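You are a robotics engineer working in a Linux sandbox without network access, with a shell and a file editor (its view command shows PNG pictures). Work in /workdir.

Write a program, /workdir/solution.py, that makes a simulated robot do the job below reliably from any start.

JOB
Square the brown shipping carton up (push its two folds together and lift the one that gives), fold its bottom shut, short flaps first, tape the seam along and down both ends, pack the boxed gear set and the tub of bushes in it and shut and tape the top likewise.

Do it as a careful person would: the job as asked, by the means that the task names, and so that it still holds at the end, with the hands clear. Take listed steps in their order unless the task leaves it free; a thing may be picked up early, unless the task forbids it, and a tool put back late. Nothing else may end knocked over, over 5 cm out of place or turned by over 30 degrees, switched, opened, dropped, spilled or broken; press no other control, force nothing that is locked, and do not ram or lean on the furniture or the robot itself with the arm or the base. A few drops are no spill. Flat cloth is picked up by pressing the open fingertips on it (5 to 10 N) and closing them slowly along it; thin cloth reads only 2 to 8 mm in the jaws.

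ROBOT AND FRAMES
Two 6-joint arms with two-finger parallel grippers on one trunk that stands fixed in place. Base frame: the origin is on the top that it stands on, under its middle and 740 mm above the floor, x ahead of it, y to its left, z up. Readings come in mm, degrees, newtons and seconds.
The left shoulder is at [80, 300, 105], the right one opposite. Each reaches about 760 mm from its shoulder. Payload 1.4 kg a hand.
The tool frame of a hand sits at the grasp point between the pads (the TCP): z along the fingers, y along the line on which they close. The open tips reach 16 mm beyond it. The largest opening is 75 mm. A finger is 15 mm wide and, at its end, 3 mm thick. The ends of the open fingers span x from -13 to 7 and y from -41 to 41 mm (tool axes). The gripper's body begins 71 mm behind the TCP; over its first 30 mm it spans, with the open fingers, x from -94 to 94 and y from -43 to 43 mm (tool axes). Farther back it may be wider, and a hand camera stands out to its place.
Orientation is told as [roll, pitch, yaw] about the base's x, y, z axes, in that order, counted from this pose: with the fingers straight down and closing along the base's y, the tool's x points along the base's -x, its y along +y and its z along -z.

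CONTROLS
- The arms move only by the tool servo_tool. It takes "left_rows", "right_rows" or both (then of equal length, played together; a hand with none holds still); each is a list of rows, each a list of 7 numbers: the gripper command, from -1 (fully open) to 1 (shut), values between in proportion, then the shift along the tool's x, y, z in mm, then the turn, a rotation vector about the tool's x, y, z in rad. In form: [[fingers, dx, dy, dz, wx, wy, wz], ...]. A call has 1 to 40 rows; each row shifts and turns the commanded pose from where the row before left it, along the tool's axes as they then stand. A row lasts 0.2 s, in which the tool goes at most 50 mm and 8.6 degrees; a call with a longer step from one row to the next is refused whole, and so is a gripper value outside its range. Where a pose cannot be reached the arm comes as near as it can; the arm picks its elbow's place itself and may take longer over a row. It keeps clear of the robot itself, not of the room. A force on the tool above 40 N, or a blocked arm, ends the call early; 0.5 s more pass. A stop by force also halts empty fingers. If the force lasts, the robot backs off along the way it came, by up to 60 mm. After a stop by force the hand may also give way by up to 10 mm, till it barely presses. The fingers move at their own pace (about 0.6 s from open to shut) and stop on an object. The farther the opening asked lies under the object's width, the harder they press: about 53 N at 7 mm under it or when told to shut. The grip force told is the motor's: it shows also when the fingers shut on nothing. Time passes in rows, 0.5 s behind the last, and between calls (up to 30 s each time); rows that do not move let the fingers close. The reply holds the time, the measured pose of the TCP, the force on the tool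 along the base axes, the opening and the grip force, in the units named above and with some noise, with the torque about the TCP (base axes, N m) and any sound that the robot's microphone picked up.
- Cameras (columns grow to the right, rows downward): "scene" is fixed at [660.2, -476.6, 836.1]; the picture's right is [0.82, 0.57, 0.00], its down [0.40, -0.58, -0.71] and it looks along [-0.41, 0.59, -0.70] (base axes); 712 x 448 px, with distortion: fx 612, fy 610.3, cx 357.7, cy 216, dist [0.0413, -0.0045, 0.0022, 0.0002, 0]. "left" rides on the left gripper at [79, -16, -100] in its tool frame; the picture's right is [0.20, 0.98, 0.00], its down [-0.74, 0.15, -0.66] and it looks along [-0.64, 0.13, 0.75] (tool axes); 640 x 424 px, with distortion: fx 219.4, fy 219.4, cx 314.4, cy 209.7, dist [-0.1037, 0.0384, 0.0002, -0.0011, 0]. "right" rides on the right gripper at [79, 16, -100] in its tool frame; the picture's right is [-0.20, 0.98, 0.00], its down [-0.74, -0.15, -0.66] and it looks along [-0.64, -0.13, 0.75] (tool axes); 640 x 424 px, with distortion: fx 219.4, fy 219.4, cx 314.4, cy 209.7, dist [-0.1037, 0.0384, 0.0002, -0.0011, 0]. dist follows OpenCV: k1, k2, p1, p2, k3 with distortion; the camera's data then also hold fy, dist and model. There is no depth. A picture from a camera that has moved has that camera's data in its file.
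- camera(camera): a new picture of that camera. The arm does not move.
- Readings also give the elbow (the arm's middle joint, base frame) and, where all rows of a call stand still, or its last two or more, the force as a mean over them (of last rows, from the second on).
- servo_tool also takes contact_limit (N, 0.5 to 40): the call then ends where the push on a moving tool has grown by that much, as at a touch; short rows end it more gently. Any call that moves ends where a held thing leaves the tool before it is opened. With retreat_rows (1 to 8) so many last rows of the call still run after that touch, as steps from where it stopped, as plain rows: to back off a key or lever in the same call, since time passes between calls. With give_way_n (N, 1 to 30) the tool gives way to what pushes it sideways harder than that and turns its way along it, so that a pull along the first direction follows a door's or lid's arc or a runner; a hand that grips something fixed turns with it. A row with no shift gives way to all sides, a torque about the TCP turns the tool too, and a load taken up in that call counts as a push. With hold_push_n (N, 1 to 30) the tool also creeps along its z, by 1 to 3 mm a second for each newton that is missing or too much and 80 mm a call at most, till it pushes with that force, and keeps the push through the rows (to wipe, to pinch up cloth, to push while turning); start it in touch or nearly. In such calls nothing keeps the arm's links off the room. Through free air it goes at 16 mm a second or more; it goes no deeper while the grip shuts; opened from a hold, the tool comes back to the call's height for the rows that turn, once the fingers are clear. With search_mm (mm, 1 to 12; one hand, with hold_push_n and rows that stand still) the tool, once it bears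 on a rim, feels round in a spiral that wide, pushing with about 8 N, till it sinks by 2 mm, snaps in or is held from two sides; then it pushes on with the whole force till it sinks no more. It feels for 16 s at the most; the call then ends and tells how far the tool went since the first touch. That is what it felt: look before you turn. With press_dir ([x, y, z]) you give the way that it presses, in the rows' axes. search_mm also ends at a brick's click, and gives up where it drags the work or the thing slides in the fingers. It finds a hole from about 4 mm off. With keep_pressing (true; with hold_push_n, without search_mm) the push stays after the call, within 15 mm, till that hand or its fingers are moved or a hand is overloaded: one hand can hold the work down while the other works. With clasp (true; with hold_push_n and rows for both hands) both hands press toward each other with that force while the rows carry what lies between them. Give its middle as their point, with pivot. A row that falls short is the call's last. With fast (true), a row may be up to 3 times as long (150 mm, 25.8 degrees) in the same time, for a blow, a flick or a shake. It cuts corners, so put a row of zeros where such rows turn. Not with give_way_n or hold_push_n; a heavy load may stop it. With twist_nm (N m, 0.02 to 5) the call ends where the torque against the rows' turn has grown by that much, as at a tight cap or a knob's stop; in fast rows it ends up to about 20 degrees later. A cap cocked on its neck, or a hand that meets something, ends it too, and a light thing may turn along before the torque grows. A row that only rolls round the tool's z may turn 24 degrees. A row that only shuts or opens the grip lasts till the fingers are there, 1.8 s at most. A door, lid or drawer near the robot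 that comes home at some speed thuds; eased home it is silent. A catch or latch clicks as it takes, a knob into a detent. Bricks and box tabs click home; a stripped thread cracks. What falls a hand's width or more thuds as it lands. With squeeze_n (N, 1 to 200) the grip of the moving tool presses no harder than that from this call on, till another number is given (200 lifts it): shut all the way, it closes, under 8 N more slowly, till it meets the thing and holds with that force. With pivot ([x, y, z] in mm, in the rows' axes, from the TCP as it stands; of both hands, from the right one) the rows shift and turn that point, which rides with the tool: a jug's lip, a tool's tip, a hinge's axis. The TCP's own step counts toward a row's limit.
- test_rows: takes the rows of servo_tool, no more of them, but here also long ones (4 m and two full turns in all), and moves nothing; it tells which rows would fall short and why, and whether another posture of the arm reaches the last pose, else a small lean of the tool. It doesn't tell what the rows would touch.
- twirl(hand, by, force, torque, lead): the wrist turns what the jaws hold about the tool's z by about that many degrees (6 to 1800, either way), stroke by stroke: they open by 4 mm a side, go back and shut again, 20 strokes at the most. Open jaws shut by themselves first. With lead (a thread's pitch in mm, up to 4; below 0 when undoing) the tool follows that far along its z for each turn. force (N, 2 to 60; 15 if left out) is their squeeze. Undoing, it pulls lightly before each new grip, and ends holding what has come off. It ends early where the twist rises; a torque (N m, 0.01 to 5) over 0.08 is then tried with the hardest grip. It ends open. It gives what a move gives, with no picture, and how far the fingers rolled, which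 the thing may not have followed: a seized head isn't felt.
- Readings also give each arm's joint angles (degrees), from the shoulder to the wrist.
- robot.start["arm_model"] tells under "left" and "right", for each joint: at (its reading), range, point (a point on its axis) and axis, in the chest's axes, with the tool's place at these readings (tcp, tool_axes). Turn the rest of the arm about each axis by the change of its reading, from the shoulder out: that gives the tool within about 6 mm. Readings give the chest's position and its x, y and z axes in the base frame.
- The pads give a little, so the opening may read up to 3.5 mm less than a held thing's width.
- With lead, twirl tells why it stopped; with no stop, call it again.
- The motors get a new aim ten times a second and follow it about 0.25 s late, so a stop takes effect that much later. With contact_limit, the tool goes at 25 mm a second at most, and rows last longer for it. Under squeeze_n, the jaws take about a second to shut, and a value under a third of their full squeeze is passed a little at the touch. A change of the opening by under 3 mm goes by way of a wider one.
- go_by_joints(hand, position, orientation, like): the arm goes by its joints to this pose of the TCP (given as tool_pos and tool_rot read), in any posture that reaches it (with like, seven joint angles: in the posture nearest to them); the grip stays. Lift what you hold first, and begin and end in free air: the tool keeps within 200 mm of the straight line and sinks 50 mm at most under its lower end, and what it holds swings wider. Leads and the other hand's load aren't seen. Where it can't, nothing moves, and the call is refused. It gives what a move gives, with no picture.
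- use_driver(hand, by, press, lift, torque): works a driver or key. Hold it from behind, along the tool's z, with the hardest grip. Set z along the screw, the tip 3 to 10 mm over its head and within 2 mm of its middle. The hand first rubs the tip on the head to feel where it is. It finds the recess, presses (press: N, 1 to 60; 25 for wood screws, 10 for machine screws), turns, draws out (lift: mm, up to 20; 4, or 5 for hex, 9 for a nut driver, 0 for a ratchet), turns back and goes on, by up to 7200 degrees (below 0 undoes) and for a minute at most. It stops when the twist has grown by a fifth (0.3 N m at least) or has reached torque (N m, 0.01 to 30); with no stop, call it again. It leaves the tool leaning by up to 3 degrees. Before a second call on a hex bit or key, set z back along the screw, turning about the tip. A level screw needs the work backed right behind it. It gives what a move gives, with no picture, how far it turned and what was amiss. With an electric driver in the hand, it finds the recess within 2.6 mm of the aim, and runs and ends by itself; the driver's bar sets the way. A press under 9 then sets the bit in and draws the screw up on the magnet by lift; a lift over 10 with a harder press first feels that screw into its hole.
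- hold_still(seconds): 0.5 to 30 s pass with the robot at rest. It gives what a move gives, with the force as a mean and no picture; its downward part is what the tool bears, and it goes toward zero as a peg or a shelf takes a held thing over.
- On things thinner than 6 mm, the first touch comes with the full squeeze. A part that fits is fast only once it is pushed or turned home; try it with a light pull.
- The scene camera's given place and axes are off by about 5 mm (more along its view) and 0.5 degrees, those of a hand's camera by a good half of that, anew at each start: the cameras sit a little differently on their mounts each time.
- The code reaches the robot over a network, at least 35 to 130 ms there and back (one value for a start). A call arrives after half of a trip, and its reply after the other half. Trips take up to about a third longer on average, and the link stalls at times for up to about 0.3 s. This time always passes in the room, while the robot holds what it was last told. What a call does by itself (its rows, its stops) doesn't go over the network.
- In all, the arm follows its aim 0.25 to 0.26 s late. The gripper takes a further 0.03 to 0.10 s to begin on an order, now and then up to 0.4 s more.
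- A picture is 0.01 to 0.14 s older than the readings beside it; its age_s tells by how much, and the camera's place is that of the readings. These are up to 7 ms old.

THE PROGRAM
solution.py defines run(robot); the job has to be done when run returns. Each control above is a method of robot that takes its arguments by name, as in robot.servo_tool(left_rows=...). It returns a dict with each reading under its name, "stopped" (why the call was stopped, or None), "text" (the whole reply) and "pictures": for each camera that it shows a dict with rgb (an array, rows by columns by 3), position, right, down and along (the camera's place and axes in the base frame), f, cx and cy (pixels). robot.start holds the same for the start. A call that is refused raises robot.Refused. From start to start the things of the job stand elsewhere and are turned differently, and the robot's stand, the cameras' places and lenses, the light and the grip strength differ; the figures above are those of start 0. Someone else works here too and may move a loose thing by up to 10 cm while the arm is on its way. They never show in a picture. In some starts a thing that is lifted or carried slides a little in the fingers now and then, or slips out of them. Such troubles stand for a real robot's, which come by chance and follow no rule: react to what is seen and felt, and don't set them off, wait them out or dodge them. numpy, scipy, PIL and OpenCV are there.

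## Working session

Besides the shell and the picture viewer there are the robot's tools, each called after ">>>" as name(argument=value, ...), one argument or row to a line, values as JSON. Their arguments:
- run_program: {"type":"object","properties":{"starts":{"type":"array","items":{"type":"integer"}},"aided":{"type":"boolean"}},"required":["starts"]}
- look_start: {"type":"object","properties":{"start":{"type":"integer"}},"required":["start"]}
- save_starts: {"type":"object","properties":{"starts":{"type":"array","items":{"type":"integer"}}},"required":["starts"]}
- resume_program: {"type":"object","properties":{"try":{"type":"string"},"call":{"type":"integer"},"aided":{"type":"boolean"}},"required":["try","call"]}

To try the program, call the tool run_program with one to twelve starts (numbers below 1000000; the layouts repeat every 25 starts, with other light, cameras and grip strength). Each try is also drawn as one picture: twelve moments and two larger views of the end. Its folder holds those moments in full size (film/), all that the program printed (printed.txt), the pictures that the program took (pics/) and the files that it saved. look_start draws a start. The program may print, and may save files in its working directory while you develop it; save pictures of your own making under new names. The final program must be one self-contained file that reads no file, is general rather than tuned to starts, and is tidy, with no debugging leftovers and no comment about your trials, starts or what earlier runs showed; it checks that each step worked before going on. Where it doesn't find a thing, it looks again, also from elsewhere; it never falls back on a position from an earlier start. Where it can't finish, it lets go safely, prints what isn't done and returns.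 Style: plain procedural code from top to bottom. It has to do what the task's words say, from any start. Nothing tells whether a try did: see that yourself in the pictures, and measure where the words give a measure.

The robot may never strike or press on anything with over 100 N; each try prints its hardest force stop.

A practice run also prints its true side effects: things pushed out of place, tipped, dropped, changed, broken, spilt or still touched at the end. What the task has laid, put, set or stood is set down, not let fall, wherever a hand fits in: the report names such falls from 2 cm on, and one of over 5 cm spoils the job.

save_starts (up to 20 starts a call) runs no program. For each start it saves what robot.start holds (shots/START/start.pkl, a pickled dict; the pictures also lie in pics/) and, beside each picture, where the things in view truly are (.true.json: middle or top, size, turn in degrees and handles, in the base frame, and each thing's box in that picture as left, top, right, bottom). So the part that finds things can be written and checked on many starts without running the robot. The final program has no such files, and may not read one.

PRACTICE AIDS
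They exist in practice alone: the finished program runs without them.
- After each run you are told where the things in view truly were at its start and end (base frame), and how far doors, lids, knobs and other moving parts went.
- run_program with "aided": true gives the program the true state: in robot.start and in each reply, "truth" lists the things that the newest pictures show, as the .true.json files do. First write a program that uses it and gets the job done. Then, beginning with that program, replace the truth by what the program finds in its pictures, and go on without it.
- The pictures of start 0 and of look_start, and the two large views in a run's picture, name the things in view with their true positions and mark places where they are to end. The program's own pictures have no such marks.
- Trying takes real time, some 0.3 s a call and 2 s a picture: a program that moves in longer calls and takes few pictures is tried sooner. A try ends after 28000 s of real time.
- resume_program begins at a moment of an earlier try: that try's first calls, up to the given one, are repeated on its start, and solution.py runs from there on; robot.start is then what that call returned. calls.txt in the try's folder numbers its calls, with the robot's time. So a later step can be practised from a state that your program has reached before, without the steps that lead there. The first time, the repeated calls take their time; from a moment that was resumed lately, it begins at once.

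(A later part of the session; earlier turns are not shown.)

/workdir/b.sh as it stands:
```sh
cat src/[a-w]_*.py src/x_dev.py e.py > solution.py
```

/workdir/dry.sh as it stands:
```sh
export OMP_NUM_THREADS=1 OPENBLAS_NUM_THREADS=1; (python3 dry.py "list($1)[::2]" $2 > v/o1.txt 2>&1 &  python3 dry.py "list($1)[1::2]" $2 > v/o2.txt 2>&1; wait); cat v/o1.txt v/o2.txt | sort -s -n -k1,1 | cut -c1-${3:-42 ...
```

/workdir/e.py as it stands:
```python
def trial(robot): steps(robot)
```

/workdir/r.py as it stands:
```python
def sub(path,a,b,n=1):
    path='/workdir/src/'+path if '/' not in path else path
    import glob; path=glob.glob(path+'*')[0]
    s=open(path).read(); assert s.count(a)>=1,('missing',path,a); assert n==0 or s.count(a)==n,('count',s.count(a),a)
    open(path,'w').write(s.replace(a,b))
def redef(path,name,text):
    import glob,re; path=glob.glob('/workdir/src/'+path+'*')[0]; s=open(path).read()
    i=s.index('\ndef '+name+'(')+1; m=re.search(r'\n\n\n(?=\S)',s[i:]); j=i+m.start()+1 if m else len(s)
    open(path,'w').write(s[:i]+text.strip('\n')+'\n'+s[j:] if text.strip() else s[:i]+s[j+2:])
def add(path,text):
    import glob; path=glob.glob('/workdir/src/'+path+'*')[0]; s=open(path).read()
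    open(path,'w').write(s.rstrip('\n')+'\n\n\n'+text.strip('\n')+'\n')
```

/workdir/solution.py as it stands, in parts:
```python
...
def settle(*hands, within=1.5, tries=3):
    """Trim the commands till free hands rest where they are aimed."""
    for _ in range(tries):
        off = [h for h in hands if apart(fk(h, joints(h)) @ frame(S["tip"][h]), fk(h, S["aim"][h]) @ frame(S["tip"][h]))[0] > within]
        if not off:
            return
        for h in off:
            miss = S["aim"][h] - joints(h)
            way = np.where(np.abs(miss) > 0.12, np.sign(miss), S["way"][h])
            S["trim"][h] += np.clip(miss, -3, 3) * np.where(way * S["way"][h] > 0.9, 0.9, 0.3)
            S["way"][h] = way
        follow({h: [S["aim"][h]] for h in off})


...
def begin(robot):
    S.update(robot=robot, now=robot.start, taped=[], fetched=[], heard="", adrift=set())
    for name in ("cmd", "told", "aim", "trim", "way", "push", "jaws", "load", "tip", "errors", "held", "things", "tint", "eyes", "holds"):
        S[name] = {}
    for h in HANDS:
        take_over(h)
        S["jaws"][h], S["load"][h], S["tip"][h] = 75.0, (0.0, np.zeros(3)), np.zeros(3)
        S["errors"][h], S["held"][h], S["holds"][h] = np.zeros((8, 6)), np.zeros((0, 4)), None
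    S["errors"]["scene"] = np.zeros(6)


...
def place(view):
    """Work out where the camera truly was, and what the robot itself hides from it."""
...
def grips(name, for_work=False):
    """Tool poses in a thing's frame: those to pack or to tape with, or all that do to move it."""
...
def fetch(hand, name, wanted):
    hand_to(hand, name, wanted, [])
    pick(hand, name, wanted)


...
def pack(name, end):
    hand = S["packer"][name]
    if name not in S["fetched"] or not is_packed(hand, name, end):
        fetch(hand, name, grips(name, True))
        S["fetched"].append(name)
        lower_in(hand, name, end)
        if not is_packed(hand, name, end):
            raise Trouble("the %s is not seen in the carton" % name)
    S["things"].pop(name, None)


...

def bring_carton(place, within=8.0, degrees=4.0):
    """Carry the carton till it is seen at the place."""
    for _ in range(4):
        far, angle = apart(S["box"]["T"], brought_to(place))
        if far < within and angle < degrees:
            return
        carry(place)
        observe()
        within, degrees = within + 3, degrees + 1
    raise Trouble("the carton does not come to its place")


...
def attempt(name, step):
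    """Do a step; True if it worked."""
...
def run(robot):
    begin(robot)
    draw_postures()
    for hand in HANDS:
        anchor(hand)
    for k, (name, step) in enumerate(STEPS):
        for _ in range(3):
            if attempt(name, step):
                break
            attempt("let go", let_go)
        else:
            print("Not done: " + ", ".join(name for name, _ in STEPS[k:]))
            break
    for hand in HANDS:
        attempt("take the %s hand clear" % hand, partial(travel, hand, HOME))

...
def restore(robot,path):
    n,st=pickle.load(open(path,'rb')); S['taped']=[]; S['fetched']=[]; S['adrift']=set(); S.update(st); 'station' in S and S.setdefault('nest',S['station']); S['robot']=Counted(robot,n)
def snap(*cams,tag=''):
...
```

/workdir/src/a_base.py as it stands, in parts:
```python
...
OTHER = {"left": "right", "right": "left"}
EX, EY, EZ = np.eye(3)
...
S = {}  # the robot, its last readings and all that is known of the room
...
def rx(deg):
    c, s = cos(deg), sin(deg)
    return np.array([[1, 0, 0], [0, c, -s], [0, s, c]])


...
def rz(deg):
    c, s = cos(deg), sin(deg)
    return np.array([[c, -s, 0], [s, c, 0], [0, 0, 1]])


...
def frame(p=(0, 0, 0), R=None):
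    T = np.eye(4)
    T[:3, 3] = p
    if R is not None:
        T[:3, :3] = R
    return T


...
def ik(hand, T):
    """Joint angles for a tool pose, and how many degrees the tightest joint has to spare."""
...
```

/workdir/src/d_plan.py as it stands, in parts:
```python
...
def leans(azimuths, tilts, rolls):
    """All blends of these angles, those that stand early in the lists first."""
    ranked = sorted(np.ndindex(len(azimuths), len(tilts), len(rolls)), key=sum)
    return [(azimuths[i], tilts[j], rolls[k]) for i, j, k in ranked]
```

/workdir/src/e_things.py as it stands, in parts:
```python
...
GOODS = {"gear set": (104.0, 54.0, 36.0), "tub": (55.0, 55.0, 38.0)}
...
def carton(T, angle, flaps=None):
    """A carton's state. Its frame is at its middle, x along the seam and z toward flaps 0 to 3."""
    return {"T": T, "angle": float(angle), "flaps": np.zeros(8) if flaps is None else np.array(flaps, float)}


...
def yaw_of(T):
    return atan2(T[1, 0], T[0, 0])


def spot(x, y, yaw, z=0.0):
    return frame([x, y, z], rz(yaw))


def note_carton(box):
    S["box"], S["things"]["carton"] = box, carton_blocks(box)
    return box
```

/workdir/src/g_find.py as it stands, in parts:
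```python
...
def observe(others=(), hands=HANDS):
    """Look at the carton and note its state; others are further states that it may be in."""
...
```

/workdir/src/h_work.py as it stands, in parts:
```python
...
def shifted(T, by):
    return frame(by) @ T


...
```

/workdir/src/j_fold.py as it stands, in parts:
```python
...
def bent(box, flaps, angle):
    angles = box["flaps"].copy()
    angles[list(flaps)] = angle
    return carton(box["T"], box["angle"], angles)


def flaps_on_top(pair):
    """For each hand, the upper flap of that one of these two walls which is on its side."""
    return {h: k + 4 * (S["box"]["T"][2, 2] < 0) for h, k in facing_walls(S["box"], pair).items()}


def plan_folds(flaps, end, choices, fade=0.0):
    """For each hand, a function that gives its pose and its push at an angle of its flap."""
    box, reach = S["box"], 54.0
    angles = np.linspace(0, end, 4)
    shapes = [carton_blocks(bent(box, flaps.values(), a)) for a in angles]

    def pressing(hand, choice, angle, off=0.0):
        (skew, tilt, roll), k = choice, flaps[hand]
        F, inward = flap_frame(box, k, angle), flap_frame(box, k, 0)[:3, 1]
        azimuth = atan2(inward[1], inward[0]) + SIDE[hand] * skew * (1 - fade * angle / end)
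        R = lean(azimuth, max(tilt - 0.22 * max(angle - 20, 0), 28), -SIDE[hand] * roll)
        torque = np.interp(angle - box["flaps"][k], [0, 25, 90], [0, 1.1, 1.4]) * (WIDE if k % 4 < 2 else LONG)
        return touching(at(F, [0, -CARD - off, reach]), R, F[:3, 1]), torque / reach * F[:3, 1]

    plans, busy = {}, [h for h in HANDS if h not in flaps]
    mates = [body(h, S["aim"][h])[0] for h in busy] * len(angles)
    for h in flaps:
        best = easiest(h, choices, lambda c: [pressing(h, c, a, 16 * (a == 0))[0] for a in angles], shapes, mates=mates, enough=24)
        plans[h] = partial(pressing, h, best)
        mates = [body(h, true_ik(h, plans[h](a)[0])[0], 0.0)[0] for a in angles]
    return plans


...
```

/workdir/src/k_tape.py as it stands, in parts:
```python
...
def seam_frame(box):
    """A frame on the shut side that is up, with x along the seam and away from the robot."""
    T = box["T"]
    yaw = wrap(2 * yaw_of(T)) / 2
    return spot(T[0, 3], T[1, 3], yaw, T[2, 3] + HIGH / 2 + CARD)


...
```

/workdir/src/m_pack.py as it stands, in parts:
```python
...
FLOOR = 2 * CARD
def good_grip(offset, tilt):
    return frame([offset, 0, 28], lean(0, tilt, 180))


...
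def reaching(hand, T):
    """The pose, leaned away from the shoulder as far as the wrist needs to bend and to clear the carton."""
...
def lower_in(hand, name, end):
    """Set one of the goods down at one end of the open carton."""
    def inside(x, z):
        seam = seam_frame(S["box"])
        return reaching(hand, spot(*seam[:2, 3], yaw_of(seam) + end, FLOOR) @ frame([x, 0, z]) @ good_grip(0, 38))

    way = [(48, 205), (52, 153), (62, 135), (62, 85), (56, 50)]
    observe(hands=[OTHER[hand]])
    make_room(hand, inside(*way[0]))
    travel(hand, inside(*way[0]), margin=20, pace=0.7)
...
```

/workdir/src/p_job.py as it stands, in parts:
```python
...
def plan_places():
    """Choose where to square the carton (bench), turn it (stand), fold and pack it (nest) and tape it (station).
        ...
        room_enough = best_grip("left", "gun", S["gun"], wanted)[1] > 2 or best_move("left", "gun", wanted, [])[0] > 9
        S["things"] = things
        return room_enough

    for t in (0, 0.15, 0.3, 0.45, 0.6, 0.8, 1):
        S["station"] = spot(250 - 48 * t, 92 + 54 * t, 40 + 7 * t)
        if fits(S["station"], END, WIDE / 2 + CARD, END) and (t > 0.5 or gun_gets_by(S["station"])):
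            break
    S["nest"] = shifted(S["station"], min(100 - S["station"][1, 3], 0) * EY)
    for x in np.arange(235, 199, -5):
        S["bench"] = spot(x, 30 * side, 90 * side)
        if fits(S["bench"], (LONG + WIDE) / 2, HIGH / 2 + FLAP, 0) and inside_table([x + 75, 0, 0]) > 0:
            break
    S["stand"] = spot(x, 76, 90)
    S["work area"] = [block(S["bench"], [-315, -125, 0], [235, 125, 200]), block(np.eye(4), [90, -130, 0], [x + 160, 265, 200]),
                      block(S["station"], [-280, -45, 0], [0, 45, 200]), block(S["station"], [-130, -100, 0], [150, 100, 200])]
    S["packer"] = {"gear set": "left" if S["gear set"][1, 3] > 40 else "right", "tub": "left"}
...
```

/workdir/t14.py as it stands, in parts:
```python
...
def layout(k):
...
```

```bash
cd /workdir && cat > ed.py <<'E'
from r import *
sub('p_','''S["nest"] = shifted(S["station"], min(100 - S["station"][1, 3], 0) * EY)''','''S["nest"] = spot(250 - 48 * t, min(92 + 54 * t, 100), 40 - 4 * t)''')
E
python3 ed.py; for s in 3 4; do sh dry.sh "[22,17,14,21]" $s 260; done; sh b.sh
```

```text
14 t 20  9:bring_gun:polel=0 9:tape_near_end:polel=1
17 t 25  
21 t 18  
22 t 44  
14 t 20  
17 t 34  
21 t 15 FAIL 8 a pose is out of the left arm's reach fold_top>fold_shut>fold_short>meet_flaps>travel 
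22 t 49  
```

```bash
cd /workdir && cat > t56.py <<'E'
import sys
from dry import *
lib.say=lambda *a: a[0]=='easiest' and print(a[1][0],a[2],a[3],end=' ')
for k in (21,22,0):
  layout(k); S['stage']=0; plan_places(); print(k,S['station'][:2,3],S['nest'][:2,3],yaw_of(S['nest']),S['packer'])
  for n in GOODS: S['things'].pop(n)
  for dx,dy,dw in [(0,0,0),(0,0,5),(0,0,10),(-10,10,0),(-10,10,5),(-10,10,-5),(10,-10,0),(0,-20,0)]:
    note_carton(bent(carton(shifted(S['nest'],[dx,dy,52])@frame(R=rz(dw)@rx(180)),90),range(4),90)); print('  ',dx,dy,dw,end=' ')
    plan_folds(flaps_on_top((0, 1)), 128, leans((0, 15, -15, 30, 45, -30), (60, 52, 45), (180, 150, -150)), 0.65)
    plan_folds(flaps_on_top((2, 3)), 92, leans((0, 15, 30, 45, 60, -15), (60, 52, 68), (60, 90, 30, 180, 135)))
    print()
E
python3 t56.py | sed 's/\. */ /g'
```

```text
21 [250 92 ] [250 92 ] 40 0 {'gear set': 'right', 'tub': 'left'}
   0 0 0 l 12 [ 45  45 180] r 25 [-15  60 180] l 26 [ 15  52 135] r 25 [15 60 60] 
   0 0 5 l 19 [ 45  45 180] r 25 [-15  60 180] l 27 [  0  52 135] r 24 [30 60 60] 
   0 0 10 l 26 [ 45  52 180] r 25 [  0  60 180] l 32 [  0  52 135] r 24 [30 60 60] 
   -10 10 0 l 8 [ 45  45 180] r 24 [-15  60 180] l 25 [ 15  52 135] r 25 [15 60 60] 
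   -10 10 5 l 15 [ 45  45 180] r 25 [-15  60 180] l 24 [ 15  60 135] r 25 [30 60 60] 
   -10 10 -5 l 1 [ 45  45 180] r 24 [-30  60 180] l 26 [ 0 52 90] r 25 [15 60 60] 
   10 -10 0 l 15 [ 45  45 180] r 24 [-15  60 180] l 27 [  0  52 135] r 24 [30 60 60] 
   0 -20 0 l 19 [ 45  45 180] r 24 [-15  60 180] l 37 [  0  52 135] r 24 [30 60 60] 
22 [202 146 ] [202 100 ] 36 0 {'gear set': 'left', 'tub': 'left'}
   0 0 0 l 6 [ 45  45 180] r 5 [-30  60 180] l 27 [  0  52 135] r 25 [15 60 60] 
   0 0 5 l 12 [ 45  45 180] r 20 [-30  52 180] l 18 [  0  52 135] r 29 [15 52 90] 
   0 0 10 l 17 [ 45  45 180] r 25 [-30  60 180] l 27 [-15  52 135] r 26 [30 60 90] 
   -10 10 0 l 3 [ 45  45 150] r -5 [-30  60 180] l -8 [  0  52 180] r 25 [15 60 60] 
   -10 10 5 l 7 [ 45  45 180] r 10 [-30  52 180] l 14 [  0  52 135] r 27 [15 60 90] 
   -10 10 -5 l -2 [ 45  45 150] r -22 [-30  60 180] l 20 [ 15  52 135] r 26 [ 0 60 90] 
   10 -10 0 l 10 [ 45  45 180] r 20 [-30  52 180] l 32 [  0  52 135] r 26 [15 60 90] 
   0 -20 0 l 15 [ 45  45 180] r 15 [-30  60 180] l 27 [ 0 52 90] r 24 [15 60 60] 
0 [250 92 ] [250 92 ] 40 0 {'gear set': 'right', 'tub': 'left'}
   0 0 0 l 12 [ 45  45 180] r 24 [-15  52 180] l 27 [ 15  52 135] r 24 [15 60 90] 
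   0 0 5 l 20 [ 45  45 180] r 24 [-15  52 180] l 25 [ 15  60 135] r 27 [30 52 60] 
   0 0 10 l 27 [ 45  52 180] r 24 [  0  52 180] l 34 [  0  52 135] r 25 [30 52 60] 
   -10 10 0 l 9 [ 45  45 180] r 22 [-30  52 180] l 23 [ 15  52 135] r 24 [15 60 90] 
   -10 10 5 l 16 [ 45  45 180] r 24 [-15  52 180] l 26 [ 15  60 135] r 27 [30 52 60] 
   -10 10 -5 l 2 [ 45  45 180] r 22 [-30  52 180] l 27 [ 0 52 90] r 28 [15 52 60] 
   10 -10 0 l 15 [ 45  45 180] r 24 [-15  52 180] l 27 [ 15  52 135] r 26 [30 52 60] 
   0 -20 0 l 20 [ 45  45 180] r 24 [-15  52 180] l 25 [ 15  60 135] r 27 [30 52 60] 
```

```bash
cd /workdir && cat > ed.py <<'E'
from r import *
sub('p_','''min(92 + 54 * t, 100), 40 - 4 * t)''','''92 - 4 * t, 42 + 2 * t)''')
sub('j_','leans((0, 15, -15, 30, 45, -30), (60, 52, 45)','leans((0, 15, -15, 30, 45, -30, 58, -45), (60, 52, 45)')
sub('j_','shapes, mates=mates, enough=24)','shapes, mates=mates, enough=24)')
sub('m_','''    def inside(x, z):
        seam = seam_frame(S["box"])
        return reaching(hand, spot(*seam[:2, 3], yaw_of(seam) + end, FLOOR) @ frame([x, 0, z]) @ good_grip(0, 38))

    way = [(48, 205), (52, 153), (62, 135), (62, 85), (56, 50)]
    observe(hands=[OTHER[hand]])
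''','''    def upright(x, z, skew):
        return spot(*seam[:2, 3], yaw_of(seam) + end, FLOOR) @ spot(x, 0, skew, z) @ good_grip(0, 38)

    def inside(x, z):
        return reaching(hand, upright(x, z, handy))

    way = [(48, 205), (52, 153), (62, 135), (62, 85), (56, 50)]
    seam = seam_frame(observe(hands=[OTHER[hand]]))
    handy = min((0, -5, 5, -10, 10, -14, 14), key=lambda skew: max(abs(ik(hand, upright(*way[0], skew))[0][5]), 108))
''')
E
python3 ed.py; python3 t56.py | sed 's/\. */ /g' | head -18;  for s in 4; do sh dry.sh "[22,17,14,21,5,23]" $s 260; done;  sh dry.sh "[22,22,22,22]" 5 260
```

```text
21 [250 92 ] [250 92 ] 42 0 {'gear set': 'right', 'tub': 'left'}
   0 0 0 l 15 [ 45  45 180] r 25 [-15  60 180] l 25 [ 30  60 180] r 25 [30 60 60] 
   0 0 5 l 22 [ 45  45 180] r 25 [  0  60 180] l 32 [  0  52 135] r 24 [30 60 60] 
   0 0 10 l 29 [ 45  52 180] r 25 [  0  60 180] l 27 [ 15  60 180] r 25 [30 60 60] 
   -10 10 0 l 11 [ 45  45 180] r 25 [-15  60 180] l 26 [ 15  52 135] r 25 [15 60 60] 
   -10 10 5 l 18 [ 45  45 180] r 25 [-15  60 180] l 25 [  0  52 135] r 24 [30 60 60] 
   -10 10 -5 l 4 [ 45  45 180] r 24 [-30  60 180] l 15 [ 0 52 90] r 25 [15 60 60] 
   10 -10 0 l 18 [ 45  45 180] r 24 [-15  60 180] l 31 [  0  52 135] r 24 [30 60 60] 
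   0 -20 0 l 23 [ 45  45 180] r 24 [-15  60 180] l 37 [  0  52 135] r 24 [30 60 60] 
22 [202 146 ] [202 88 ] 44 0 {'gear set': 'left', 'tub': 'left'}
   0 0 0 l 21 [ 45  45 180] r 25 [-30  60 180] l 30 [  0  52 135] r 26 [30 60 90] 
   0 0 5 l 24 [ 45  52 180] r 25 [-15  60 180] l 25 [-15  52 135] r 26 [30 60 90] 
   0 0 10 l 24 [ 45  60 180] r 25 [  0  60 180] l 24 [-15  60 135] r 26 [45 60 90] 
   -10 10 0 l 15 [ 45  45 180] r 22 [-30  60 180] l 27 [-15  52 135] r 28 [15 52 90] 
   -10 10 5 l 19 [ 45  45 180] r 25 [-30  60 180] l 20 [-15  52 135] r 26 [30 60 90] 
   -10 10 -5 l 11 [ 45  45 180] r 6 [-30  52 180] l 17 [  0  52 135] r 26 [15 60 90] 
   10 -10 0 l 25 [ 45  52 180] r 25 [-15  60 180] l 33 [  0  52 135] r 26 [30 60 90] 
   0 -20 0 l 24 [ 45  60 180] r 25 [-15  60 180] l 29 [  0  60 135] r 25 [30 60 60] 
5 t 45  4:bring_gun:polel=-4
14 t 21  4:bring_gun:polel=-2
17 t 28  
21 t 22  
22 t 48  
23 t 44  
22 t 43  
22 t 51  
22 t 42  
22 t 51  
```

```bash
cd /workdir && cat > ed.py <<'E'
from r import *
sub('j_','-30, 58, -45)','-30, -45)')
sub('p_','''    """Carry the carton till it is seen at the place."""
''','''    """Carry the carton till it is seen at the place, and more exactly if the step has failed before."""
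    if S["failures"]:
        within, degrees = 7.0, 2.5
''')
sub('p_','def bring_carton(place, within=8.0, degrees=4.0):','def bring_carton(place, within, degrees):')
sub('p_','''        for _ in range(3):
            if attempt(name, step):''','''        for S["failures"] in range(3):
            if attempt(name, step):''')
sub('x_','''        for _ in range(tries):
            if attempt''','''        for S["failures"] in range(tries):
            if attempt''')
sub('x_',"S['fetched']=[]; ","S['fetched']=[]; S['failures']=0; ")
sub('c_','adrift=set())','adrift=set(), failures=0)')
sub('m_','''        fetch(hand, name, grips(name, True))
        S["fetched"]''','''        bring_carton(S["nest"], 30, 9)
        fetch(hand, name, grips(name, True))
        S["fetched"]''')
E
python3 ed.py; sh dry.sh "[0,4]" 1 260; sh b.sh; tail -1 solution.py
```

```text
0 t 18  
4 t 41  
def trial(robot): steps(robot)
```

>>> run_program(
  starts=[41,43,44,45,49,55,56,72,73,54,65,62],
  aided=true,
)

```text
start 41: the program ran to its end; ended at 1196 s after 570 calls; force stops 0; side effects: none; picture: runs/096_start41/film.png
truly, at the start (base frame, mm): brown shipping carton middle [280.0, 91.0, 2.0], turned 90.0 degrees; boxed gear set middle [251.0, -62.0, 18.0], turned 176.0 degrees; brown shipping carton inside top [322.0, 91.0, 79.0], turned 90.0 degrees; tub of bushes middle [171.0, -179.0, 19.0], turned -10.0 degrees; brown shipping carton back bottom flap middle [366.0, 242.0, 11.0], turned to 0.0 degrees (shut 90.0, open 0.0); brown shipping carton back wall middle [279.0, 241.0, 11.0], turned to 178.0 degrees (shut 90.0, open 0.0); brown shipping carton front bottom flap middle [367.0, 92.0, 2.0], turned to 0.0 degrees (shut 90.0, open 0.0);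 brown shipping carton back top flap middle [193.0, 241.0, 11.0], turned to 0.0 degrees (shut 90.0, open 0.0); blue plug middle [325.0, -494.0, 7.0], turned -90.0 degrees; brown shipping carton left bottom flap middle [363.0, 61.0, 8.0], turned to 0.0 degrees (shut 90.0, open 0.0); brown shipping carton left wall middle [280.0, 61.0, 8.0], turned to 2.0 degrees (shut 90.0, open 0.0); blue plug middle [325.0, -546.0, 7.0], turned -90.0 degrees; brown shipping carton front top flap middle [194.0, 91.0, 2.0], turned to 0.0 degrees (shut 90.0, open 0.0); brown shipping carton left top flap middle [198.0, 61.0, 8.0], turned to 0.0 degrees (shut 90.0, open 0.0); blue motor lead middle [201.0, -520.0, 3.0]; red tape gun middle [91.0, 490.0, 29.0], turned 179.0 degrees
truly, at the end (base frame, mm): brown shipping carton middle [188.0, 157.0, 50.0], turned 36.0 degrees; brown shipping carton right top flap middle [291.0, 137.0, 94.0], turned to 89.7 degrees (shut 90.0, open 0.0); brown shipping carton right wall middle [321.0, 160.0, 50.0], turned to 88.2 degrees (shut 90.0, open 0.0); brown shipping carton front top flap middle [210.0, 127.0, 98.0], turned to 89.8 degrees (shut 90.0, open 0.0); brown shipping carton back top flap middle [260.0, 67.0, 98.0], turned to 90.0 degrees (shut 90.0, open 0.0); blue plug middle [325.0, -494.0, 7.0], turned -90.0 degrees; brown shipping carton back wall middle [283.0, 36.0, 50.0], turned to 91.8 degrees (shut 90.0, open 0.0); blue plug middle [325.0, -546.0, 7.0], turned -90.0 degrees; brown shipping carton left top flap middle [179.0, 57.0, 94.0], turned to 89.7 degrees (shut 90.0, open 0.0); blue motor lead middle [201.0, -520.0, 3.0]; brown shipping carton left wall middle [149.0, 33.0, 50.0], turned to 88.2 degrees (shut 90.0, open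 0.0); red tape gun middle [82.0, 491.0, 29.0], turned 177.0 degrees
truly, parts that move: brown shipping carton back bottom flap turns from 90 (shut) to 0 (open) degrees: 0 at the start, 0 to 90.4 on the way, 90 at the end; brown shipping carton back wall turns from 90 (shut) to 0 (open) degrees: 178 at the start, 45 to 178 on the way, 91.8 at the end; brown shipping carton front bottom flap turns from 90 (shut) to 0 (open) degrees: 0 at the start, 0 to 90.4 on the way, 90 at the end; brown shipping carton back top flap turns from 90 (shut) to 0 (open) degrees: 0 at the start, -1.6 to 90.3 on the way, 90 at the end; brown shipping carton left bottom flap turns from 90 (shut) to 0 (open) degrees: 0 at the start, 0 to 152.9 on the way, 89.7 at the end; brown shipping carton left wall turns from 90 (shut) to 0 (open) degrees: 2 at the start, 2 to 135 on the way, 88.2 at the end; brown shipping carton front top flap turns from 90 (shut) to 0 (open) degrees: 0 at the start, 0 to 89.8 on the way, 89.8 at the end; brown shipping carton left top flap turns from 90 (shut) to 0 (open) degrees: 0 at the start, 0 to 128.9 on the way, 89.7 at the end

start 43: the program ran to its end; ended at 1282 s after 610 calls; force stops 0; side effects: none; picture: runs/096_start43/film.png
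truly, at the start (base frame, mm): boxed gear set middle [250.0, -59.0, 18.0], turned 42.0 degrees; brown shipping carton inside top [257.0, 140.0, 79.0], turned 90.0 degrees; tub of bushes middle [171.0, -158.0, 19.0], turned 99.0 degrees; brown shipping carton back bottom flap middle [301.0, 290.0, 11.0], turned to 0.0 degrees (shut 90.0, open 0.0); brown shipping carton right bottom flap middle [297.0, 320.0, 4.0], turned to -0.0 degrees (shut 90.0, open 0.0); blue plug middle [325.0, -444.0, 7.0], turned -90.0 degrees; brown shipping carton back wall middle [215.0, 290.0, 11.0], turned to 178.0 degrees (shut 90.0, open 0.0); brown shipping carton front bottom flap middle [301.0, 140.0, 2.0], turned to 0.0 degrees (shut 90.0, open 0.0); brown shipping carton right wall middle [215.0, 320.0, 4.0], turned to 2.0 degrees (shut 90.0, open 0.0); brown shipping carton left bottom flap middle [297.0, 110.0, 8.0], turned to 0.0 degrees (shut 90.0, open 0.0); blue plug middle [325.0, -496.0, 7.0], turned -90.0 degrees; brown shipping carton left wall middle [215.0, 110.0, 8.0], turned to 2.0 degrees (shut 90.0, open 0.0); brown shipping carton back top flap middle [129.0, 290.0, 11.0], turned to 0.0 degrees (shut 90.0, open 0.0); brown shipping carton right top flap middle [133.0, 320.0, 4.0], turned to -0.0 degrees (shut 90.0, open 0.0); blue motor lead middle [201.0, -470.0, 3.0]; brown shipping carton front top flap middle [129.0, 140.0, 2.0], turned to 0.0 degrees (shut 90.0, open 0.0)
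truly, at the end (base frame, mm): brown shipping carton middle [186.0, 160.0, 50.0], turned 43.0 degrees; brown shipping carton right top flap middle [286.0, 150.0, 94.0], turned to 90.0 degrees (shut 90.0, open 0.0); brown shipping carton right wall middle [315.0, 175.0, 50.0], turned to 91.3 degrees (shut 90.0, open 0.0); blue plug middle [325.0, -444.0, 7.0], turned -90.0 degrees; brown shipping carton front top flap middle [212.0, 132.0, 98.0], turned to 90.1 degrees (shut 90.0, open 0.0); brown shipping carton back top flap middle [261.0, 73.0, 98.0], turned to 90.3 degrees (shut 90.0, open 0.0); blue plug middle [325.0, -496.0, 7.0], turned -90.0 degrees; blue motor lead middle [201.0, -470.0, 3.0]; brown shipping carton back wall middle [287.0, 45.0, 50.0], turned to 88.7 degrees (shut 90.0, open 0.0); red tape gun middle [174.0, 540.0, 29.0], turned -171.0 degrees
truly, parts that move: brown shipping carton back bottom flap turns from 90 (shut) to 0 (open) degrees: 0 at the start, -1.5 to 90.4 on the way, 90 at the end; brown shipping carton right bottom flap turns from 90 (shut) to 0 (open) degrees: -0 at the start, -0 to 148.6 on the way, 89.7 at the end; brown shipping carton back wall turns from 90 (shut) to 0 (open) degrees: 178 at the start, 45 to 178 on the way, 88.7 at the end; brown shipping carton front bottom flap turns from 90 (shut) to 0 (open) degrees: 0 at the start, -1.4 to 90.3 on the way, 90 at the end; brown shipping carton right wall turns from 90 (shut) to 0 (open) degrees: 2 at the start, 2 to 135 on the way, 91.3 at the end; brown shipping carton left bottom flap turns from 90 (shut) to 0 (open) degrees: 0 at the start, 0 to 152.8 on the way, 89.7 at the end; brown shipping carton left wall turns from 90 (shut) to 0 (open) degrees: 2 at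 the start, 2 to 135 on the way, 91.3 at the end; brown shipping carton back top flap turns from 90 (shut) to 0 (open) degrees: 0 at the start, -3.2 to 90.3 on the way, 90.3 at the end
Could not tape the top: the gun has slid in the fingers

start 44: the program ran to its end; ended at 1229 s after 593 calls; force stops 0; side effects: none; picture: runs/096_start44/film.png
truly, at the start (base frame, mm): brown shipping carton middle [215.0, 140.0, 2.0], turned 90.0 degrees; boxed gear set middle [309.0, -122.0, 18.0], turned 121.0 degrees; brown shipping carton inside top [257.0, 140.0, 79.0], turned 90.0 degrees; tub of bushes middle [152.0, -12.0, 19.0], turned 123.0 degrees; brown shipping carton back bottom flap middle [301.0, 290.0, 11.0], turned to 0.0 degrees (shut 90.0, open 0.0); blue plug middle [325.0, -444.0, 7.0], turned -90.0 degrees; brown shipping carton back wall middle [215.0, 290.0, 11.0], turned to 178.0 degrees (shut 90.0, open 0.0); brown shipping carton front bottom flap middle [301.0, 140.0, 2.0], turned to 0.0 degrees (shut 90.0, open 0.0); brown shipping carton left bottom flap middle [297.0, 110.0, 8.0], turned to 0.0 degrees (shut 90.0, open 0.0); blue plug middle [325.0, -496.0, 7.0], turned -90.0 degrees; brown shipping carton left wall middle [215.0, 110.0, 8.0], turned to 2.0 degrees (shut 90.0, open 0.0); brown shipping carton back top flap middle [129.0, 290.0, 11.0], turned to 0.0 degrees (shut 90.0, open 0.0); blue motor lead middle [201.0, -470.0, 3.0]; brown shipping carton front top flap middle [129.0, 140.0, 2.0], turned to 0.0 degrees (shut 90.0, open 0.0); brown shipping carton left top flap middle [133.0, 110.0, 8.0], turned to 0.0 degrees (shut 90.0, open 0.0); red tape gun middle [186.0, 541.0, 29.0], turned -170.0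 degrees
truly, at the end (base frame, mm): brown shipping carton middle [191.0, 158.0, 50.0], turned 43.0 degrees; brown shipping carton right top flap middle [291.0, 148.0, 94.0], turned to 90.0 degrees (shut 90.0, open 0.0); brown shipping carton right wall middle [320.0, 173.0, 50.0], turned to 92.4 degrees (shut 90.0, open 0.0); blue plug middle [325.0, -444.0, 7.0], turned -90.0 degrees; brown shipping carton front top flap middle [218.0, 130.0, 98.0], turned to 90.3 degrees (shut 90.0, open 0.0); brown shipping carton back top flap middle [266.0, 70.0, 98.0], turned to 90.1 degrees (shut 90.0, open 0.0); blue plug middle [325.0, -496.0, 7.0], turned -90.0 degrees; brown shipping carton back wall middle [292.0, 42.0, 50.0], turned to 87.6 degrees (shut 90.0, open 0.0); blue motor lead middle [201.0, -470.0, 3.0]; brown shipping carton left top flap middle [193.0, 52.0, 94.0], turned to 90.0 degrees (shut 90.0, open 0.0); red tape gun middle [180.0, 550.0, 29.0], turned -170.0 degrees; brown shipping carton left wall middle [164.0, 27.0, 50.0], turned to 92.4 degrees (shut 90.0, open 0.0)
truly, parts that move: brown shipping carton back bottom flap turns from 90 (shut) to 0 (open) degrees: 0 at the start, 0 to 90.4 on the way, 90 at the end; brown shipping carton back wall turns from 90 (shut) to 0 (open) degrees: 178 at the start, 45 to 178 on the way, 87.6 at the end; brown shipping carton front bottom flap turns from 90 (shut) to 0 (open) degrees: 0 at the start, 0 to 90.3 on the way, 90 at the end; brown shipping carton left bottom flap turns from 90 (shut) to 0 (open) degrees: 0 at the start, 0 to 152.5 on the way, 89.7 at the end; brown shipping carton left wall turns from 90 (shut) to 0 (open) degrees: 2 at the start, 2 to 135 on the way, 92.4 at the end;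 brown shipping carton back top flap turns from 90 (shut) to 0 (open) degrees: 0 at the start, -1.8 to 90.3 on the way, 90.1 at the end; brown shipping carton front top flap turns from 90 (shut) to 0 (open) degrees: 0 at the start, 0 to 90.3 on the way, 90.3 at the end; brown shipping carton left top flap turns from 90 (shut) to 0 (open) degrees: 0 at the start, 0 to 129 on the way, 90 at the end

start 45: the program ran to its end; ended at 1186 s after 556 calls; force stops 0; side effects: none; picture: runs/096_start45/film.png
truly, at the start (base frame, mm): brown shipping carton middle [215.0, 140.0, 2.0], turned 90.0 degrees; boxed gear set middle [319.0, -148.0, 18.0], turned 51.0 degrees; brown shipping carton inside top [257.0, 140.0, 79.0], turned 90.0 degrees; tub of bushes middle [178.0, -6.0, 19.0], turned 71.0 degrees; brown shipping carton back bottom flap middle [301.0, 290.0, 11.0], turned to 0.0 degrees (shut 90.0, open 0.0); blue plug middle [325.0, -444.0, 7.0], turned -90.0 degrees; brown shipping carton back wall middle [215.0, 290.0, 11.0], turned to 178.0 degrees (shut 90.0, open 0.0); brown shipping carton front bottom flap middle [301.0, 140.0, 2.0], turned to 0.0 degrees (shut 90.0, open 0.0); brown shipping carton left bottom flap middle [297.0, 110.0, 8.0], turned to 0.0 degrees (shut 90.0, open 0.0); blue plug middle [325.0, -496.0, 7.0], turned -90.0 degrees; brown shipping carton left wall middle [215.0, 110.0, 8.0], turned to 2.0 degrees (shut 90.0, open 0.0); brown shipping carton back top flap middle [129.0, 290.0, 11.0], turned to 0.0 degrees (shut 90.0, open 0.0); blue motor lead middle [201.0, -470.0, 3.0]; brown shipping carton front top flap middle [129.0, 140.0, 2.0], turned to 0.0 degrees (shut 90.0, open 0.0); brown shipping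 carton left top flap middle [133.0, 110.0, 8.0], turned to 0.0 degrees (shut 90.0, open 0.0); red tape gun middle [186.0, 541.0, 29.0], turned -170.0 degrees
truly, at the end (base frame, mm): brown shipping carton middle [199.0, 149.0, 50.0], turned 41.0 degrees; brown shipping carton right top flap middle [304.0, 137.0, 94.0], turned to 90.0 degrees (shut 90.0, open 0.0); brown shipping carton right wall middle [332.0, 163.0, 50.0], turned to 87.7 degrees (shut 90.0, open 0.0); blue plug middle [325.0, -444.0, 7.0], turned -90.0 degrees; brown shipping carton front top flap middle [224.0, 120.0, 98.0], turned to 90.3 degrees (shut 90.0, open 0.0); brown shipping carton back top flap middle [279.0, 66.0, 98.0], turned to 90.3 degrees (shut 90.0, open 0.0); blue plug middle [325.0, -496.0, 7.0], turned -90.0 degrees; blue motor lead middle [201.0, -470.0, 3.0]; brown shipping carton back wall middle [304.0, 37.0, 50.0], turned to 92.3 degrees (shut 90.0, open 0.0); brown shipping carton left top flap middle [198.0, 49.0, 94.0], turned to 90.0 degrees (shut 90.0, open 0.0); red tape gun middle [174.0, 541.0, 29.0], turned -173.0 degrees; brown shipping carton left wall middle [170.0, 23.0, 50.0], turned to 87.7 degrees (shut 90.0, open 0.0)
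truly, parts that move: brown shipping carton back bottom flap turns from 90 (shut) to 0 (open) degrees: 0 at the start, 0 to 90.4 on the way, 90 at the end; brown shipping carton back wall turns from 90 (shut) to 0 (open) degrees: 178 at the start, 45 to 178 on the way, 92.3 at the end; brown shipping carton front bottom flap turns from 90 (shut) to 0 (open) degrees: 0 at the start, 0 to 90.4 on the way, 90 at the end; brown shipping carton left bottom flap turns from 90 (shut) to 0 (open) degrees: 0 at the start, 0 to 154.5 on the way, 89.7 at the end; brown shipping carton left wall turns from 90 (shut) to 0 (open) degrees: 2 at the start, 2 to 135 on the way, 87.7 at the end; brown shipping carton back top flap turns from 90 (shut) to 0 (open) degrees: 0 at the start, -2.3 to 90.3 on the way, 90.3 at the end; brown shipping carton front top flap turns from 90 (shut) to 0 (open) degrees: 0 at the start, -0.2 to 90.3 on the way, 90.3 at the end; brown shipping carton left top flap turns from 90 (shut) to 0 (open) degrees: 0 at the start, -1.1 to 128.9 on the way, 90 at the end

start 49: the program ran to its end; ended at 1465 s after 745 calls; force stops 0; side effects: none; picture: runs/096_start49/film.png
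truly, at the start (base frame, mm): brown shipping carton middle [140.0, -125.0, 2.0], turned -104.0 degrees; boxed gear set middle [116.0, 143.0, 18.0], turned -33.0 degrees; brown shipping carton inside top [100.0, -115.0, 79.0], turned -104.0 degrees; tub of bushes middle [226.0, 135.0, 19.0], turned 21.0 degrees; brown shipping carton back top flap middle [187.0, -292.0, 11.0], turned to 0.0 degrees (shut 90.0, open 0.0); brown shipping carton front top flap middle [224.0, -147.0, 2.0], turned to 0.0 degrees (shut 90.0, open 0.0); brown shipping carton left top flap middle [228.0, -117.0, 8.0], turned to 0.0 degrees (shut 90.0, open 0.0); brown shipping carton back wall middle [103.0, -270.0, 11.0], turned to 178.0 degrees (shut 90.0, open 0.0); red tape gun middle [180.0, -513.0, 29.0], turned 28.0 degrees; carton leaflet middle [482.0, -78.0, 133.0], turned -102.0 degrees; brown shipping carton left wall middle [148.0, -96.0, 8.0], turned to 2.0 degrees (shut 90.0, open 0.0); brown shipping carton back bottom flap middle [20.0, -249.0, 11.0], turned to 0.0 degrees (shut 90.0, open 0.0); brown shipping carton front bottom flap middle [57.0, -104.0, 2.0], turned to 0.0 degrees (shut 90.0, open 0.0); brown shipping carton left bottom flap middle [68.0, -76.0, 8.0], turned to 0.0 degrees (shut 90.0, open 0.0); blue motor lead middle [149.0, 520.0, 3.0]
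truly, at the end (base frame, mm): brown shipping carton middle [298.0, 38.0, 50.0], turned -137.0 degrees; brown shipping carton left top flap middle [297.0, 144.0, 94.0], turned to 90.0 degrees (shut 90.0, open 0.0); brown shipping carton left wall middle [326.0, 169.0, 50.0], turned to 92.3 degrees (shut 90.0, open 0.0); brown shipping carton back top flap middle [224.0, 126.0, 98.0], turned to 90.3 degrees (shut 90.0, open 0.0); brown shipping carton back wall middle [198.0, 154.0, 50.0], turned to 87.7 degrees (shut 90.0, open 0.0); brown shipping carton front top flap middle [272.0, 66.0, 98.0], turned to 90.3 degrees (shut 90.0, open 0.0); carton leaflet middle [482.0, -78.0, 133.0], turned -102.0 degrees; red tape gun middle [179.0, -520.0, 29.0], turned 27.0 degrees; brown shipping carton right top flap middle [199.0, 48.0, 94.0], turned to 90.0 degrees (shut 90.0, open 0.0); brown shipping carton right wall middle [170.0, 23.0, 50.0], turned to 92.3 degrees (shut 90.0, open 0.0)
truly, parts that move: brown shipping carton back top flap turns from 90 (shut) to 0 (open) degrees: 0 at the start, -1.6 to 90.3 on the way, 90.3 at the end; brown shipping carton front top flap turns from 90 (shut) to 0 (open) degrees: 0 at the start, 0 to 90.3 on the way, 90.3 at the end; brown shipping carton left top flap turns from 90 (shut) to 0 (open) degrees: 0 at the start, 0 to 126 on the way, 90 at the end; brown shipping carton back wall turns from 90 (shut) to 0 (open) degrees: 178 at the start, 45 to 178 on the way, 87.7 at the end; brown shipping carton left wall turns from 90 (shut) to 0 (open) degrees: 2 at the start, 2 to 135 on the way, 92.3 at the end; brown shipping carton back bottom flap turns from 90 (shut) to 0 (open) degrees: 0 at the start, -1.5 to 90.3 on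 the way, 90 at the end; brown shipping carton front bottom flap turns from 90 (shut) to 0 (open) degrees: 0 at the start, -1.4 to 90.3 on the way, 90 at the end; brown shipping carton left bottom flap turns from 90 (shut) to 0 (open) degrees: 0 at the start, 0 to 149.9 on the way, 89.7 at the end
Could not clear the table's middle: the robot stopped short (stopped in row 7 (left hand): the held thing left the tool; the commanded pose is now the measured one)
Could not clear the table's middle: the robot stopped short (stopped in row 1 (left hand): the held thing left the tool; the commanded pose is now the measured one)

start 55: the program ran to its end; ended at 1483 s after 709 calls; force stops 0; side effects: none; picture: runs/096_start55/film.png
truly, at the start (base frame, mm): brown shipping carton middle [153.0, -117.0, 2.0], turned -109.0 degrees; boxed gear set middle [87.0, 91.0, 18.0], turned 99.0 degrees; brown shipping carton inside top [114.0, -103.0, 79.0], turned -109.0 degrees; tub of bushes middle [185.0, 147.0, 19.0], turned 144.0 degrees; brown shipping carton back top flap middle [187.0, -286.0, 11.0], turned to 0.0 degrees (shut 90.0, open 0.0); carton leaflet middle [447.0, -184.0, 133.0], turned -92.0 degrees; brown shipping carton front top flap middle [235.0, -144.0, 2.0], turned to 0.0 degrees (shut 90.0, open 0.0); brown shipping carton left top flap middle [241.0, -115.0, 8.0], turned to 0.0 degrees (shut 90.0, open 0.0); brown shipping carton back wall middle [105.0, -259.0, 11.0], turned to 178.0 degrees (shut 90.0, open 0.0); red tape gun middle [254.0, -521.0, 29.0], turned -8.0 degrees; brown shipping carton left wall middle [163.0, -88.0, 8.0], turned to 2.0 degrees (shut 90.0, open 0.0); brown shipping carton back bottom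 flap middle [24.0, -231.0, 11.0], turned to 0.0 degrees (shut 90.0, open 0.0); brown shipping carton front bottom flap middle [72.0, -89.0, 2.0], turned to 0.0 degrees (shut 90.0, open 0.0); brown shipping carton left bottom flap middle [85.0, -62.0, 8.0], turned to 0.0 degrees (shut 90.0, open 0.0); blue motor lead middle [149.0, 520.0, 3.0]
truly, at the end (base frame, mm): brown shipping carton middle [316.0, 37.0, 50.0], turned -138.0 degrees; carton leaflet middle [454.0, -187.0, 133.0], turned -92.0 degrees; brown shipping carton left top flap middle [317.0, 141.0, 94.0], turned to 90.0 degrees (shut 90.0, open 0.0); brown shipping carton left wall middle [346.0, 166.0, 50.0], turned to 90.8 degrees (shut 90.0, open 0.0); brown shipping carton back top flap middle [241.0, 125.0, 98.0], turned to 90.3 degrees (shut 90.0, open 0.0); brown shipping carton back wall middle [216.0, 154.0, 50.0], turned to 89.2 degrees (shut 90.0, open 0.0); brown shipping carton front top flap middle [291.0, 66.0, 98.0], turned to 90.3 degrees (shut 90.0, open 0.0); red tape gun middle [255.0, -520.0, 29.0], turned -7.0 degrees; brown shipping carton right top flap middle [215.0, 49.0, 94.0], turned to 90.0 degrees (shut 90.0, open 0.0); brown shipping carton right wall middle [186.0, 25.0, 50.0], turned to 90.8 degrees (shut 90.0, open 0.0)
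truly, parts that move: brown shipping carton back top flap turns from 90 (shut) to 0 (open) degrees: 0 at the start, -0.8 to 90.3 on the way, 90.3 at the end; brown shipping carton front top flap turns from 90 (shut) to 0 (open) degrees: 0 at the start, -0.9 to 90.3 on the way, 90.3 at the end; brown shipping carton left top flap turns from 90 (shut) to 0 (open) degrees: 0 at the start, 0 to 128.8 on the way, 90 at the end; brown shipping carton back wall turns from 90 (shut) to 0 (open) degrees: 178 at the start, 45 to 178 on the way, 89.2 at the end; brown shipping carton left wall turns from 90 (shut) to 0 (open) degrees: 2 at the start, 2 to 135 on the way, 90.8 at the end; brown shipping carton back bottom flap turns from 90 (shut) to 0 (open) degrees: 0 at the start, 0 to 90.4 on the way, 90 at the end; brown shipping carton front bottom flap turns from 90 (shut) to 0 (open) degrees: 0 at the start, 0 to 90.4 on the way, 90 at the end; brown shipping carton left bottom flap turns from 90 (shut) to 0 (open) degrees: 0 at the start, 0 to 151.3 on the way, 89.7 at the end

start 56: the program ran to its end; ended at 1369 s after 665 calls; force stops 0; side effects: none; picture: runs/096_start56/film.png
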